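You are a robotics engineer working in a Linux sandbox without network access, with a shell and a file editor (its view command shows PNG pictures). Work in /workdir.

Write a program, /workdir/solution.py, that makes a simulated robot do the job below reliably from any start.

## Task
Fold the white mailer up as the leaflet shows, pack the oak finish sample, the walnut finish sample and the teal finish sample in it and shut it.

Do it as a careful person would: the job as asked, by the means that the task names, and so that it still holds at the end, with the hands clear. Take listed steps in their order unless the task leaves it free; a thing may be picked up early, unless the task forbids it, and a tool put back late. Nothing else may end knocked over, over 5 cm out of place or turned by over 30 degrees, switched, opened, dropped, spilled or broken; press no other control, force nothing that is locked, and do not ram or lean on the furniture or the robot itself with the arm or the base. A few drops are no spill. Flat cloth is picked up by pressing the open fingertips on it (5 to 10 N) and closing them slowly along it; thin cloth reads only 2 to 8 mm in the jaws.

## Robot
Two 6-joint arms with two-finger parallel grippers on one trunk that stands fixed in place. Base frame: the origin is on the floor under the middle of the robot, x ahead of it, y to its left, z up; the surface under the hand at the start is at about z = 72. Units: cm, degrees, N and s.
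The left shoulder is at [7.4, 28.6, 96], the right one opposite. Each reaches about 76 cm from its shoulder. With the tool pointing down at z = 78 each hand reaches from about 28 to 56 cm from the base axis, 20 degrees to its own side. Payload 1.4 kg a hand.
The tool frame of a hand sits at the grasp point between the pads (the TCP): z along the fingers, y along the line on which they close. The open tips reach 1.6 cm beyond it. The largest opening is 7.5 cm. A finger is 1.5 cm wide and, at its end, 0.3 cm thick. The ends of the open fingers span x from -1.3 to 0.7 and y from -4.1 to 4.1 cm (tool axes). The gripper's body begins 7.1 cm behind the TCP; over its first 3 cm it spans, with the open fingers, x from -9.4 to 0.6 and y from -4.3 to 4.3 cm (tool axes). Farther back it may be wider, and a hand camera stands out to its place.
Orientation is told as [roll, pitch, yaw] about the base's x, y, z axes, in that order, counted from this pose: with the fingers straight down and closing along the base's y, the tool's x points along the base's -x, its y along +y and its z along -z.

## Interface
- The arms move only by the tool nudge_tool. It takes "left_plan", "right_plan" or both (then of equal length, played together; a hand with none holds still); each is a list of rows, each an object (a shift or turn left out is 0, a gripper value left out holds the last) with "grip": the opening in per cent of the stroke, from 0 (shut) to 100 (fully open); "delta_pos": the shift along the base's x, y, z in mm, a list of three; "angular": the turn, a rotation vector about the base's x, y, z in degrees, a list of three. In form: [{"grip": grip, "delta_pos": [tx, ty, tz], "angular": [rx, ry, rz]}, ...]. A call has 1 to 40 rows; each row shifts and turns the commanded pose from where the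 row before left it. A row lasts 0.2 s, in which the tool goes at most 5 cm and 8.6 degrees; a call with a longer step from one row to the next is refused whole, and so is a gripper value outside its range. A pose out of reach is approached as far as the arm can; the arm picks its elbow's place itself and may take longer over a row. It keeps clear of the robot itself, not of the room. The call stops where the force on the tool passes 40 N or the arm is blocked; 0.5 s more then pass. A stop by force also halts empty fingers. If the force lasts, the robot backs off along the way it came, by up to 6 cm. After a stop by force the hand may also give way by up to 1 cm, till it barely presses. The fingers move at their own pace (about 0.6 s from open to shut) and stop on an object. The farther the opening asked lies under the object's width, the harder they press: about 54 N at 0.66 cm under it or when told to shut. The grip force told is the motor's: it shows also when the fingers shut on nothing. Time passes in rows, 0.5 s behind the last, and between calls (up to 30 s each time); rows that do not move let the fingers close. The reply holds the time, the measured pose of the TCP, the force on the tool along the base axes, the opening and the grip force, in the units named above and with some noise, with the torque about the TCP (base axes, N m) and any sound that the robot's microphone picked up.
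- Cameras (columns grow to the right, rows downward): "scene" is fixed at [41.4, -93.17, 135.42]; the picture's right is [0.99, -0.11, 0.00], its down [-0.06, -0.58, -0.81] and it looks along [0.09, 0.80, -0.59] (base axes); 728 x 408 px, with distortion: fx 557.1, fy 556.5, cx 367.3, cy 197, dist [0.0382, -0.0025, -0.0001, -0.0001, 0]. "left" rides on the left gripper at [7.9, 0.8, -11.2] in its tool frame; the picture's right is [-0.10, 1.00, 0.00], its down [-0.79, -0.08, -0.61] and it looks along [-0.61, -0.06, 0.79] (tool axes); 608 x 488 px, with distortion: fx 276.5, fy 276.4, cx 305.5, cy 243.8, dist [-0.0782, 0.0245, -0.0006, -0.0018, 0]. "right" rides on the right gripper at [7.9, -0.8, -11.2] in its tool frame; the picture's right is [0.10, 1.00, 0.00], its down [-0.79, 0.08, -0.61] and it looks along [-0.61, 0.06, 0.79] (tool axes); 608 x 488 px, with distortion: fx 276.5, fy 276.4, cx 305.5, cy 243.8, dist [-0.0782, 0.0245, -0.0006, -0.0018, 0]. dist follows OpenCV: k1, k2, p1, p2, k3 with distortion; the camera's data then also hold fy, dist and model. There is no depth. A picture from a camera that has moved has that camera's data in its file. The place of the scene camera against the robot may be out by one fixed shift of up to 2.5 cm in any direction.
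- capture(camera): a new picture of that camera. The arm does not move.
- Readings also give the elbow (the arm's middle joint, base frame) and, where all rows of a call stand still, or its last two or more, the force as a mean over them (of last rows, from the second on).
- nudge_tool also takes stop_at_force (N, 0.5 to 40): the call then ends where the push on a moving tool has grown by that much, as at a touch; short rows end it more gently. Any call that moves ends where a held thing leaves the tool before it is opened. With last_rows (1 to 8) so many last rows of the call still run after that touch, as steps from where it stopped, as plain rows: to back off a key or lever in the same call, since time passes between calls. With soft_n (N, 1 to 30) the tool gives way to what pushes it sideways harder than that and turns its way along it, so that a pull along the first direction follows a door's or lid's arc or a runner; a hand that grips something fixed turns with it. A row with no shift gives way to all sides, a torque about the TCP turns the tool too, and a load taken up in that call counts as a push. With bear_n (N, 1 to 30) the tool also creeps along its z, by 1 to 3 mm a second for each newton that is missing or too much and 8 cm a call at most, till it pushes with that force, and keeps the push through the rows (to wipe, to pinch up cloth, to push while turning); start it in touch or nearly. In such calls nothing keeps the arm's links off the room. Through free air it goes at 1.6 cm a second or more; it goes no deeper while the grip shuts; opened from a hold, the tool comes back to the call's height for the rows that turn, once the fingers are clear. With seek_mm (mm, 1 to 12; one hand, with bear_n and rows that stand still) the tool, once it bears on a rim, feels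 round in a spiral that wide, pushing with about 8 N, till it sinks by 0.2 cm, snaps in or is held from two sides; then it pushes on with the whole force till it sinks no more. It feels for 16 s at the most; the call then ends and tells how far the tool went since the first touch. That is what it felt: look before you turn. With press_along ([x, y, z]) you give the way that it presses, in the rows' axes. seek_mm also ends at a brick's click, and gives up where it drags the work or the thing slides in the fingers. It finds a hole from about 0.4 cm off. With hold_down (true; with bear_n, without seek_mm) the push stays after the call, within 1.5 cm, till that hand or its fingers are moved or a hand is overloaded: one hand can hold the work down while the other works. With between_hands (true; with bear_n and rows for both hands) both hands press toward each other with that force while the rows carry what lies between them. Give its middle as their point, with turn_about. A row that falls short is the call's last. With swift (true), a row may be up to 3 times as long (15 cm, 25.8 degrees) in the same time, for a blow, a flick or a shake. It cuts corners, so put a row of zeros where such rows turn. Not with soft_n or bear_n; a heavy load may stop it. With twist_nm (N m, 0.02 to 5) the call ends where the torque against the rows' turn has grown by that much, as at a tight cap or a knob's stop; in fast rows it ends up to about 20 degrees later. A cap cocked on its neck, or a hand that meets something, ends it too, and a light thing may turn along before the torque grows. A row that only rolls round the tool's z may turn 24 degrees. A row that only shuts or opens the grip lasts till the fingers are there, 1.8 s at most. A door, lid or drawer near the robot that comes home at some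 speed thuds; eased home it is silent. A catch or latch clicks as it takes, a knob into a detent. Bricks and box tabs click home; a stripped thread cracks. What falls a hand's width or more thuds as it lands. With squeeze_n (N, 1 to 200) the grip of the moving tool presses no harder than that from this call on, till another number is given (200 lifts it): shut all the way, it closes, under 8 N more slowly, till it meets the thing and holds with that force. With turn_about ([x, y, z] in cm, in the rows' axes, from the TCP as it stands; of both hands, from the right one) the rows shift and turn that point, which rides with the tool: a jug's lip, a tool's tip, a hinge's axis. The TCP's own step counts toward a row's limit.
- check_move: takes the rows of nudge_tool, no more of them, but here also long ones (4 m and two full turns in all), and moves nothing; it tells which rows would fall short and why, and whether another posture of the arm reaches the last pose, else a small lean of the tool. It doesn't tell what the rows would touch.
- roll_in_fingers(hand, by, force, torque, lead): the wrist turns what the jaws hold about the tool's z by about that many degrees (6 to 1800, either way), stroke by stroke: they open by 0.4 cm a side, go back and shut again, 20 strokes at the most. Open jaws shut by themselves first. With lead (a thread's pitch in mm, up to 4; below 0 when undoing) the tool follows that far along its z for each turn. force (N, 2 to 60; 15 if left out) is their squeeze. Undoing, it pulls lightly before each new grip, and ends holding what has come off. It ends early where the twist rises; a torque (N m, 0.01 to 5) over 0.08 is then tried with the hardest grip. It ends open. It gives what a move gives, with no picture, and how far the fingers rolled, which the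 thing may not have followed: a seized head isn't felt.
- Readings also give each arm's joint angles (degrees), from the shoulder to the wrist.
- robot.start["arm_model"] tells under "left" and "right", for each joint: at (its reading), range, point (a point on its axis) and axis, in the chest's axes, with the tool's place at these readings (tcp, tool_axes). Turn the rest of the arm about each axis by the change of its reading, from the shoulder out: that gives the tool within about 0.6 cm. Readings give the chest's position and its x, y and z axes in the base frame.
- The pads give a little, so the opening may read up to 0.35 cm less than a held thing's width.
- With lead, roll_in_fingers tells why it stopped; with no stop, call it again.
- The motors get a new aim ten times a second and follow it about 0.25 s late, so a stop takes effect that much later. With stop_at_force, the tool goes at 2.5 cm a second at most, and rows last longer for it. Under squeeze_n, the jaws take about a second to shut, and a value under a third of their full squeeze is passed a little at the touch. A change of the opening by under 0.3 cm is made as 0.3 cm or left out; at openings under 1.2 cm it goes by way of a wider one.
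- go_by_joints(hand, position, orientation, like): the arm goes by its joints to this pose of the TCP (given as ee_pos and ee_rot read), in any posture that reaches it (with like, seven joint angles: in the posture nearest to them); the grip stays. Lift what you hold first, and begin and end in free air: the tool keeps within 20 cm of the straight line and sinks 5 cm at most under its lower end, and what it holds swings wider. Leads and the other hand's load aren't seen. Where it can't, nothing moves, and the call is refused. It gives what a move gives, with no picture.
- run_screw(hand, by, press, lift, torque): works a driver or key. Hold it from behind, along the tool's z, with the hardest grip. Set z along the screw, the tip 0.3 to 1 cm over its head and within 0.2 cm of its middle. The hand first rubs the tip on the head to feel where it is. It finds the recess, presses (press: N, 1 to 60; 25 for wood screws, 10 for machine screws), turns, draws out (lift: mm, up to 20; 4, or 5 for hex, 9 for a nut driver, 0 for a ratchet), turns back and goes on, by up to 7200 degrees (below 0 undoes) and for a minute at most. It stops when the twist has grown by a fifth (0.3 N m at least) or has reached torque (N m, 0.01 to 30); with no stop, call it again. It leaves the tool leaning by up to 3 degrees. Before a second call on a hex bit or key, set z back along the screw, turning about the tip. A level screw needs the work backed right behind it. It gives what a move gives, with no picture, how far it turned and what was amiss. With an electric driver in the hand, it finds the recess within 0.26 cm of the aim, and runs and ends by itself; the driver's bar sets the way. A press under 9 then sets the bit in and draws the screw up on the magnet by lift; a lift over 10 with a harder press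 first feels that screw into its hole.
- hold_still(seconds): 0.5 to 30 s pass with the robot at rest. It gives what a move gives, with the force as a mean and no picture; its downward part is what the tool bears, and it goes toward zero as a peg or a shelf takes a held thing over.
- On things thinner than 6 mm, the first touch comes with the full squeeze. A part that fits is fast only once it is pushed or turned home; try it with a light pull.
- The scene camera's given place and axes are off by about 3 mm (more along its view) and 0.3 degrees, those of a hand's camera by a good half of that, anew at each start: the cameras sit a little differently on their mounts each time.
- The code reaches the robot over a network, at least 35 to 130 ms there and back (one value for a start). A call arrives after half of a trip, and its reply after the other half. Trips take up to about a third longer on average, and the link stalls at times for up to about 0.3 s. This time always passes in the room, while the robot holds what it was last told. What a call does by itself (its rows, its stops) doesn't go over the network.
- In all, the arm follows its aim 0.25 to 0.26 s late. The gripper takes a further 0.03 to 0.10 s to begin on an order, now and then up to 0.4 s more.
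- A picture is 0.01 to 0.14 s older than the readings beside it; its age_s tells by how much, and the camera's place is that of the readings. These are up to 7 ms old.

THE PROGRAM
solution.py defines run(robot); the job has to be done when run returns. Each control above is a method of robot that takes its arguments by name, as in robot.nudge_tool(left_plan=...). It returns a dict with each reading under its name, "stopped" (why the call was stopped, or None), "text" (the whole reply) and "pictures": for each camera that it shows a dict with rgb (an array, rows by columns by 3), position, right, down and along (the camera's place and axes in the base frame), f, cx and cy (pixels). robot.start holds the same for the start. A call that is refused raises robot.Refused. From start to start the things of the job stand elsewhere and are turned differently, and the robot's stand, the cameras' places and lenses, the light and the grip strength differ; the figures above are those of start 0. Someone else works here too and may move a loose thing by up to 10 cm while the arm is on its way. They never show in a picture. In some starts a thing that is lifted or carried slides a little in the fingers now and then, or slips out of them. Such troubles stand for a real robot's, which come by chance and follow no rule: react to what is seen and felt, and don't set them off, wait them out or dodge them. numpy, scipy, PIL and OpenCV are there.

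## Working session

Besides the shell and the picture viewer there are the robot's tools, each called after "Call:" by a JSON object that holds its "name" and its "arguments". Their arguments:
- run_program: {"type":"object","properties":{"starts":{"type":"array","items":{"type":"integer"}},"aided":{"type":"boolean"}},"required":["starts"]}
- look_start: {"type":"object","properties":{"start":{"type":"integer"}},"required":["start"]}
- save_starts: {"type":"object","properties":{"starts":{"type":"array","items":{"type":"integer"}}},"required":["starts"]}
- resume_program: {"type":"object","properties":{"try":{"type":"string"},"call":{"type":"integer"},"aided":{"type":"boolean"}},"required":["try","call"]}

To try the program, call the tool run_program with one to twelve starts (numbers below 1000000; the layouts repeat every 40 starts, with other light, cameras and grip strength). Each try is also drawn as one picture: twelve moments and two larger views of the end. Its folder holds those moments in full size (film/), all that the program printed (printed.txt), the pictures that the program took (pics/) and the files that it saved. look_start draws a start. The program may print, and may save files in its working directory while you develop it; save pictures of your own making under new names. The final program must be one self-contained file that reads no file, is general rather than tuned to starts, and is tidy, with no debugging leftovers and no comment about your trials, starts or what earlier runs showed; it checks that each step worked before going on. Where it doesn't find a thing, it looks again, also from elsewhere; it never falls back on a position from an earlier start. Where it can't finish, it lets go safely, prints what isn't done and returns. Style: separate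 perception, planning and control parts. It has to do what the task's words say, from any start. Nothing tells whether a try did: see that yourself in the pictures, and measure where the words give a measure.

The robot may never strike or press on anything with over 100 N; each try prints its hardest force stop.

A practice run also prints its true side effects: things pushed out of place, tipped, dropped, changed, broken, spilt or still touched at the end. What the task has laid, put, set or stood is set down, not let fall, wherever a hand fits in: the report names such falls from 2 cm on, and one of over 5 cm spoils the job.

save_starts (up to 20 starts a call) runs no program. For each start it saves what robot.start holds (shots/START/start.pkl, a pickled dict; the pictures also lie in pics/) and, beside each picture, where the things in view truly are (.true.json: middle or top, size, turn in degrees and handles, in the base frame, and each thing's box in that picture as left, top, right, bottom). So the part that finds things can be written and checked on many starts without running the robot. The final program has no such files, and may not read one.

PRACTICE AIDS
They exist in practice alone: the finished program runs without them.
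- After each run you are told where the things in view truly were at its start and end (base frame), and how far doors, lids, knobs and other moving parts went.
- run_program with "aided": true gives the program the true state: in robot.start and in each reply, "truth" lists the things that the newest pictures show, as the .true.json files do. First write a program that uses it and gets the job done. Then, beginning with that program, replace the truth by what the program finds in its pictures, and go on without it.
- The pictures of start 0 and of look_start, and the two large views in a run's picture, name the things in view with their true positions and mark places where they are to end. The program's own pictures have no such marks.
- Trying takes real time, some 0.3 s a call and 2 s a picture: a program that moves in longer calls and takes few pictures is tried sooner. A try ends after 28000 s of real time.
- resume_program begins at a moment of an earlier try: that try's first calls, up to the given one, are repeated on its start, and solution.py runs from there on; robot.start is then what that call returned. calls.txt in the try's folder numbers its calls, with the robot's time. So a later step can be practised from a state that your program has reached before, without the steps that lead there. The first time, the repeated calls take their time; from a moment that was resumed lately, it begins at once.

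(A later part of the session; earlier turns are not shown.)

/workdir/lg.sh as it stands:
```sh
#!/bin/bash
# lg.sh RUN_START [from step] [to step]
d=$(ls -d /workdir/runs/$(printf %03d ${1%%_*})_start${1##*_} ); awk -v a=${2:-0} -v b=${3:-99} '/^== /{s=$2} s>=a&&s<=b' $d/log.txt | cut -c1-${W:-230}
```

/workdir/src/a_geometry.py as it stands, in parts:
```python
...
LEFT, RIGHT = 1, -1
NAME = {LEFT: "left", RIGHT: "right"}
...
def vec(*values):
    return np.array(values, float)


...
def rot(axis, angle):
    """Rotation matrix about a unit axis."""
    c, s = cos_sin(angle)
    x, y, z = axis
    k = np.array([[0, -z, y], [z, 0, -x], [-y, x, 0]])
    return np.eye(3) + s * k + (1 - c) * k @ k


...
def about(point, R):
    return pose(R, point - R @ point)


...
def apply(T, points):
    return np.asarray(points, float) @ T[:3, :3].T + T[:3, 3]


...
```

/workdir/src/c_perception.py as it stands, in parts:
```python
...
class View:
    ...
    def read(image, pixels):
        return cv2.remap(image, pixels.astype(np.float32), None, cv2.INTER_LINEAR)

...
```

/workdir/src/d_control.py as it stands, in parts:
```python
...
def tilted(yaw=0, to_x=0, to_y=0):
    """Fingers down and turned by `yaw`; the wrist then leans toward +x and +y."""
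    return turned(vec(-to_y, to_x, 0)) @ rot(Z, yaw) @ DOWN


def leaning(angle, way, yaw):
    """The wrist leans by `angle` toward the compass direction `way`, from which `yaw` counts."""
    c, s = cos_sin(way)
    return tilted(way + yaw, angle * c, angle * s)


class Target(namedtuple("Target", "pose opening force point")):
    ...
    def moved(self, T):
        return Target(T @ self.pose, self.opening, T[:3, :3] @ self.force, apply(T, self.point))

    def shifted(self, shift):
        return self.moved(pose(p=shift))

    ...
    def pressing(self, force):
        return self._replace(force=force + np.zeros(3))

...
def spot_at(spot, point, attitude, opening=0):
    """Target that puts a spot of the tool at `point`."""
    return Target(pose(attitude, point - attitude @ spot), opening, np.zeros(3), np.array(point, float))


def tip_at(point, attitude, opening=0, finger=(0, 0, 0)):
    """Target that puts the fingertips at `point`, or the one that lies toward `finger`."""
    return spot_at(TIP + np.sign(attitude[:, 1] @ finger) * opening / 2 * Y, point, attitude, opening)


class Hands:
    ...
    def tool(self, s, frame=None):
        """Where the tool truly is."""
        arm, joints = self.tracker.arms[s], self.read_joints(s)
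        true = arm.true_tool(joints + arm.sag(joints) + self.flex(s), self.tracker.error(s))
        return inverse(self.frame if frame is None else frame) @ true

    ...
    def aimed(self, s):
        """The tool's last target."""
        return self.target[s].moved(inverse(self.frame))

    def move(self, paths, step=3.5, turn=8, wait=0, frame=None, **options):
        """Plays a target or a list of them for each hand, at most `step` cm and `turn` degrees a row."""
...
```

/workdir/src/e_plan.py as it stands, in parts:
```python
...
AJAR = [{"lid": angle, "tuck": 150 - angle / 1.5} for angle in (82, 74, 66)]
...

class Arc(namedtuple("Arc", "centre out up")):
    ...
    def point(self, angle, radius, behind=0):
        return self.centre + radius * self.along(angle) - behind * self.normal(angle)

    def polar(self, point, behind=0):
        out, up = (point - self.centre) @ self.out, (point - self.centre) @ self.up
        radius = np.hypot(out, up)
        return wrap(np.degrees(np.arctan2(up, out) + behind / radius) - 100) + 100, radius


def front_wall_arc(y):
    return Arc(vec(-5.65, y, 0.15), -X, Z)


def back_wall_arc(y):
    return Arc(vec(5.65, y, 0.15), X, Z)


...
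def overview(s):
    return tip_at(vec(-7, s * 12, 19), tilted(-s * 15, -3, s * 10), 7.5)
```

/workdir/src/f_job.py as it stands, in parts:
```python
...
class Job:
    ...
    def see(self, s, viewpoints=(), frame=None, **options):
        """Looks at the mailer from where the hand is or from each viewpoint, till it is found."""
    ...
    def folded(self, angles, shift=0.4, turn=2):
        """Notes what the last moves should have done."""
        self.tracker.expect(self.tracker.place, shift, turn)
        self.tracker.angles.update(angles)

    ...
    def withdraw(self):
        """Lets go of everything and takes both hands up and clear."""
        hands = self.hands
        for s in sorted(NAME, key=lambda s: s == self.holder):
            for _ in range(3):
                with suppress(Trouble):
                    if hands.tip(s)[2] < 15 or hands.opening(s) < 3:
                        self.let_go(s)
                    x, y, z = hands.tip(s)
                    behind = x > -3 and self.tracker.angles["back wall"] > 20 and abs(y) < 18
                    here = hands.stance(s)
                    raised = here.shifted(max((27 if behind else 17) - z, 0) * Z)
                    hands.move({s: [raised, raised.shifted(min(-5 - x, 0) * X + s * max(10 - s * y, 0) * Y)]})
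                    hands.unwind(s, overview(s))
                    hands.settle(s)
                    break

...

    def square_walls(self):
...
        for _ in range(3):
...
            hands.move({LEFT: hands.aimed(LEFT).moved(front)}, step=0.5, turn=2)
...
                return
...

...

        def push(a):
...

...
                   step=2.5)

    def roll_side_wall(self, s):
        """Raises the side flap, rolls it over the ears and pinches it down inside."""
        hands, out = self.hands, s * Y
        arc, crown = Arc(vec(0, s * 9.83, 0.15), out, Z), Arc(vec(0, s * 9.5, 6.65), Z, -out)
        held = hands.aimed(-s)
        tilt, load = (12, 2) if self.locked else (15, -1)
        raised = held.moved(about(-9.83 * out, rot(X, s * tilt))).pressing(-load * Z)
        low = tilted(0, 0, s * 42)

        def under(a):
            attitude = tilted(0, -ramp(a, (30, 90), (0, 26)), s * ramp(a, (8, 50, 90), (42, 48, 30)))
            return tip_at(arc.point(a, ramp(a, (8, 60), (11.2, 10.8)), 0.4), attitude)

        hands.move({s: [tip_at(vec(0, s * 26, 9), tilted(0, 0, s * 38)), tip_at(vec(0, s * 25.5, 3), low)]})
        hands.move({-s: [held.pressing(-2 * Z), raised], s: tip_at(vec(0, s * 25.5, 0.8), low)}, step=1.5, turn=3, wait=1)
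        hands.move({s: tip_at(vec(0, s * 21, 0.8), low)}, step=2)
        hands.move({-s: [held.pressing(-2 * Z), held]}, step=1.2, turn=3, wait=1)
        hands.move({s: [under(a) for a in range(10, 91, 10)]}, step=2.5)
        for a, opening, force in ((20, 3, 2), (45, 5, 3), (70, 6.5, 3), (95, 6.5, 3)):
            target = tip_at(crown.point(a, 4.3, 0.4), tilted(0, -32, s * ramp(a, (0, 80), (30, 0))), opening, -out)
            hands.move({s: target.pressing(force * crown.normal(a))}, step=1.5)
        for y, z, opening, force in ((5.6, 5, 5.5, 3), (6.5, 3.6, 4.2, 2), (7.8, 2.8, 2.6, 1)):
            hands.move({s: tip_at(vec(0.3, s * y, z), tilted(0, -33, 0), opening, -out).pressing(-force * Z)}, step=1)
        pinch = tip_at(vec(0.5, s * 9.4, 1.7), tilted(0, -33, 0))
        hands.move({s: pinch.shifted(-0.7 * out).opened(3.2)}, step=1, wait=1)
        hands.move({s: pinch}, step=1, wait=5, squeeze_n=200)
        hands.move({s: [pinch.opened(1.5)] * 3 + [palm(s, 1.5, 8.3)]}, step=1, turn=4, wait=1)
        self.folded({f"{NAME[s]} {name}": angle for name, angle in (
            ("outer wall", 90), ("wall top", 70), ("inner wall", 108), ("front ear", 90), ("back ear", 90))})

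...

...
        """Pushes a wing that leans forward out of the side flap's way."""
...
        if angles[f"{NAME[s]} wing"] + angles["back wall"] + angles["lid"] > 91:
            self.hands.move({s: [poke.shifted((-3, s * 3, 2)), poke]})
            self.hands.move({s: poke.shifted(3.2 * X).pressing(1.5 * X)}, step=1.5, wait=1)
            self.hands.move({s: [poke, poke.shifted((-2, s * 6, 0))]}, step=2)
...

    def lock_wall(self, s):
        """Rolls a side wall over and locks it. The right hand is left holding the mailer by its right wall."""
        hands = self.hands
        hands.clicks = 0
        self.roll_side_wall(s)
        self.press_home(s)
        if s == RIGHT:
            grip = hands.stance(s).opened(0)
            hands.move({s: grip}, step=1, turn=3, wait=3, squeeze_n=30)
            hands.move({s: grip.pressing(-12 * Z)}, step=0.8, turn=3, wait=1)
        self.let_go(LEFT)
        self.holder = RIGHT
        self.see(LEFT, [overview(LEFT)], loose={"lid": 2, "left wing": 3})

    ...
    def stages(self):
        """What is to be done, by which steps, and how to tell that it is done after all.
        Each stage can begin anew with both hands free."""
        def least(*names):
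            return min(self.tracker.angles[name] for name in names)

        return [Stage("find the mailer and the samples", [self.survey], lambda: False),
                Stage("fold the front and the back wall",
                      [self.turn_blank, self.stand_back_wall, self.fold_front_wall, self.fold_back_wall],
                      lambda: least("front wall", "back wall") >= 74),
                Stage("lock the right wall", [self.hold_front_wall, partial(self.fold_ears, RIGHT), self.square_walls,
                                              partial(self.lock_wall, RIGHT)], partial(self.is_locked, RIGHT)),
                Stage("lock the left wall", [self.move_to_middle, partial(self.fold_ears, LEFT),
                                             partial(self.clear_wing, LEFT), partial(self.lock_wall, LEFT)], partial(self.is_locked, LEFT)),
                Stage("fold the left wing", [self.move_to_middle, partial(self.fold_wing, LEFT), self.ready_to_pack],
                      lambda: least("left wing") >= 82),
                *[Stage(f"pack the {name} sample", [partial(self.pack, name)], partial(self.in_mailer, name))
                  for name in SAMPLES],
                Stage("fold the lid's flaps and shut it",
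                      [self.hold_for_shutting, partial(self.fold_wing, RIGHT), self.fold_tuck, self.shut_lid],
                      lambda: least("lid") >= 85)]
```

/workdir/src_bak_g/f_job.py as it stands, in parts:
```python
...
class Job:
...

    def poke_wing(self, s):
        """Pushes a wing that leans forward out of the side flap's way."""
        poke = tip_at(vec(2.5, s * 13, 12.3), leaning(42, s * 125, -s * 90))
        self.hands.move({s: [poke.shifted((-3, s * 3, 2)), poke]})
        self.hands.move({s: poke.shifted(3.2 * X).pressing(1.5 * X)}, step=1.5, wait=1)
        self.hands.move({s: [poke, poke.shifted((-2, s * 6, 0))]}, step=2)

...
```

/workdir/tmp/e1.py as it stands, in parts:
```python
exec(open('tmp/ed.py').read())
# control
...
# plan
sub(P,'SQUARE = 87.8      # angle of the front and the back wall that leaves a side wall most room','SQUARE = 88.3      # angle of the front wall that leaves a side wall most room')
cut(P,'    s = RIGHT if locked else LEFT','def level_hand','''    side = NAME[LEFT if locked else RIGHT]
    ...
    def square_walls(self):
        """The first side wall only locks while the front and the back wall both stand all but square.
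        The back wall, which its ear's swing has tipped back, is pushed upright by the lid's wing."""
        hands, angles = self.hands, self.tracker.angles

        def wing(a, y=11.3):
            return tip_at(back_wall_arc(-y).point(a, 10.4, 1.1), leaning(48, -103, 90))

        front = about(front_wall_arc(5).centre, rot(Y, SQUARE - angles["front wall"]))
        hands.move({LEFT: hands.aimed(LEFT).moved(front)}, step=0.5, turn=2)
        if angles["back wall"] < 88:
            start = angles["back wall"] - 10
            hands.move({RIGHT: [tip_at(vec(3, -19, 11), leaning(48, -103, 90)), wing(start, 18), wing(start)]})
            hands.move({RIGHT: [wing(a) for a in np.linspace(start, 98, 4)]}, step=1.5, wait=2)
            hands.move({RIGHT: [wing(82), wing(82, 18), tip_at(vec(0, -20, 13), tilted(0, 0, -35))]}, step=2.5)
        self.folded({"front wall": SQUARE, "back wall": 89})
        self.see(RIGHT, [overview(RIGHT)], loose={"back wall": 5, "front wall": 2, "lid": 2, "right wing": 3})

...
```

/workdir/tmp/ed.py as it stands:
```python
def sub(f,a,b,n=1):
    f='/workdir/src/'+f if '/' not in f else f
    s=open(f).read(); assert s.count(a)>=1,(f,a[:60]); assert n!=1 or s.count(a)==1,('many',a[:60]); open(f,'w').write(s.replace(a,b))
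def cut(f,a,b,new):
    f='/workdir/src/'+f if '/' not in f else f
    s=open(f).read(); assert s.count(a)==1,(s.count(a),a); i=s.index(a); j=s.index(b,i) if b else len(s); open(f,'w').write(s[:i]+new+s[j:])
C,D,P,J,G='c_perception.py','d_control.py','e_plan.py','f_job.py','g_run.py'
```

```bash
cd /workdir && cat > tmp/e2.py <<'EOF'
exec(open('tmp/ed.py').read())
sub(P,'SQUARE = 88.3      # angle of the front wall that leaves a side wall most room','SQUARE = 88.3      # angle of the front and the back wall that leaves a side wall most room')
cut(J,'    def square_walls(self):','    def roll_side_wall(','''    def square_walls(self):
        """The first side wall only locks while the front and the back wall both stand all but square."""
        hands, goal = self.hands, SQUARE
        for _ in range(3):
            front = about(front_wall_arc(5).centre, rot(Y, SQUARE - self.tracker.angles["front wall"]))
            hands.move({LEFT: hands.aimed(LEFT).moved(front)}, step=0.5, turn=2)
            self.clear_wing(RIGHT)
            self.nudge_back_wall(goal)
            self.folded({"front wall": SQUARE, "back wall": SQUARE})
            self.see(RIGHT, [overview(RIGHT)], loose={"back wall": 5, "front wall": 2, "lid": 1, "right wing": 2})
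            short = SQUARE - self.tracker.angles["back wall"]
            if abs(short) < 2.2:
                return
            goal += np.clip(short, -4, 4)

    def nudge_back_wall(self, goal):
        """Pushes the back wall upright by the top of the lid; the crease's friction keeps it there."""
        hands, arc, corner = self.hands, back_wall_arc(-6.8), vec(0.65, 0, 1.6)

        def push(a):
            return spot_at(corner, arc.point(a, 20.5, 0.15), leaning(55, -84, 90))

        start = push(min(self.tracker.angles["back wall"], goal) - 6)
        hands.move({RIGHT: [tip_at(vec(3, -18, 20), leaning(48, -95, 90)), start.shifted(-7 * Y), start]})
        hands.move({RIGHT: push(goal - 2.5)}, step=1, wait=1)
        short = goal - arc.polar(apply(hands.tool(RIGHT), corner), 0.15)[0]
        hands.move({RIGHT: push(goal - 2.5 + short)}, step=0.3, wait=1)
        hands.move({RIGHT: [push(goal - 5), push(goal - 5).shifted(-7 * Y), tip_at(vec(0, -18, 20), tilted(0, 0, -35))]},
                   step=2.5)

''')
cut(J,'    def poke_wing(self, s):','    def lock_wall(','''    def clear_wing(self, s):
        """Pushes a wing that leans forward out of the side flap's way."""
        angles, poke = self.tracker.angles, tip_at(vec(2.5, s * 13, 12.3), leaning(42, s * 125, -s * 90))
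        if angles[f"{NAME[s]} wing"] + angles["back wall"] + angles["lid"] > 91:
            self.hands.move({s: [poke.shifted((-3, s * 3, 2)), poke]})
            self.hands.move({s: poke.shifted(3.2 * X).pressing(1.5 * X)}, step=1.5, wait=1)
            self.hands.move({s: [poke, poke.shifted((-2, s * 6, 0))]}, step=2)
            self.folded({"back wall": 89 if self.locked else 80})

''')
sub(J,'''        hands, angles = self.hands, self.tracker.angles
        if angles[f"{NAME[s]} wing"] + angles["back wall"] + angles["lid"] > 92:
            self.poke_wing(s)
        hands.clicks = 0''','''        hands = self.hands
        hands.clicks = 0''')
sub(J,'''partial(self.fold_ears, LEFT),
                                             partial(self.lock_wall, LEFT)]''','''partial(self.fold_ears, LEFT),
                                             partial(self.clear_wing, LEFT), partial(self.lock_wall, LEFT)]''')
EOF
python tmp/e2.py && python build.py && for s in 21 11 20; do python off.py $s -c | grep -E 'nudge|square|clear_w|Stop|Trace|rror' | cut -c1-150; done; W=170 ./lg.sh 86_5 4 8 | grep -E 'bw|LOOK'
```

```text
   square_wa:1263 l.fw~0.1 
   nudge_bac:1284 r.tuck~0.3 
   square_wa:1263 l.fw 
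   nudge_bac:1281 lean6 
   nudge_bac:1282 lean3 
   nudge_bac:1284 r.tuck~0.3 
   nudge_bac:1285 lean6 
   square_wa:1263 l.fw 
   nudge_bac:1281 lean3 
   nudge_bac:1284 r.tuck~0.3 
   nudge_bac:1285 lean3 
127#69 crease_ba:1144 L[7.5 0.3 6.9]l54e[-0.7 0.3 0.7] bw=76
128#70 crease_ba:1144 L[5.2 0.3 6.6]l45e[-0.5 0.3 0.9] bw=95
129#71 crease_ba:1144 L[3.1 0.2 6.1]l38e[-0.9 0.2 1.2] bw=114
130#72 crease_ba:1144 L[2.6 0.3 4.4]l29e[-0.1 0.3 0.5] bw=126
131#73 crease_ba:1144 L[2.2 0.3 4.1]l25 bw=132
132#74 crease_ba:1144 L[2. 0.3 3.9]l25 bw=134 B[-0.4 0.1 0.4]
133#75 crease_ba:1147 L[1.9 0.2 3.8]l25e[0.3 0.2 -0.5] bw=135
135#76 crease_ba:1147 L[1.6 0.2 3.5]l25e[0.1 0.2 -0.7] bw=139 lbe=-6 rbe=-6
136#77 crease_ba:1147 L[1.4 0.2 3.3]l24e[0.3 0.2 -0.5] bw=142 lbe=-12 rbe=-12
138#78 crease_ba:1147 L[1.2 0.2 3.1]l24e[0.2 0.2 -0.5] bw=145 lbe=-19 rbe=-19
156#80 crease_ba:1149 L[13.1 0.1 8.4]l45 bw=91 rbe=-21
LOOK 16 right share 0.92 score 171 [40.5 11.4 76.5] B[-0. 0.2 -0.1] bw 89/90 fw 80/80 lid 0/-0 lbe -22/-21 rbe -22/-21
178#87 carry:1201 L[5.6 10. 3.7]l25 o0.3 bw=86 fw=90 B[1.7 3.5 -76.2]
LOOK 17 right share 0.95 score 123 [37.6 13.8 0.] B[-0.1 -0. 0.3] bw 86/86 fw 89/89 lid -1/-1
191#97 fold_ear:1236 R[2.8 -7.3 2.9]l57 bw=80 rbe=125
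192#98 fold_ear:1236 R[3.7 -6. 3.4]l57 bw=75 rbe=146
LOOK 18 right share 0.95 score 132 [37.5 13.9 0.2] B[0. -0.1 0.1] rbe 84/? rfe 84/85 bw 76/75 fw 89/89 lid -1/-1 rw -0/0
224#113 square_wa:1270 R[10.7 -11.3 9.2]l48 bw=77
226#114 square_wa:1271 R[5.7 -11.5 10.3]l48 bw=92 rw=6 tilt2
LOOK 19 right share 0.94 score 135 [37.6 13.9 0.3] B[0. 0. 0.] bw 92/91 fw 88/89 lid 0/1 rw 0/1
234#119 poke_wing:1328 R[6.6 -12.9 12.6]l43e[0.9 0.1 0.3] bw=82
254#132 roll_side:1298 R[0.6 -8.3 3.1]l34e[0.3 0.8 0.3] o2.5 bw=84 riw=70 row=89 rwt=88
END t 268 cpu 9 bw=84 fw=90 lbe=-21 rbe=90 rfe=89 rw=1 low=1 lwt=1 riw=105 row=89 rwt=69
```

```bash
cd /workdir && python build.py rec=1
```

```text
(no output)
```

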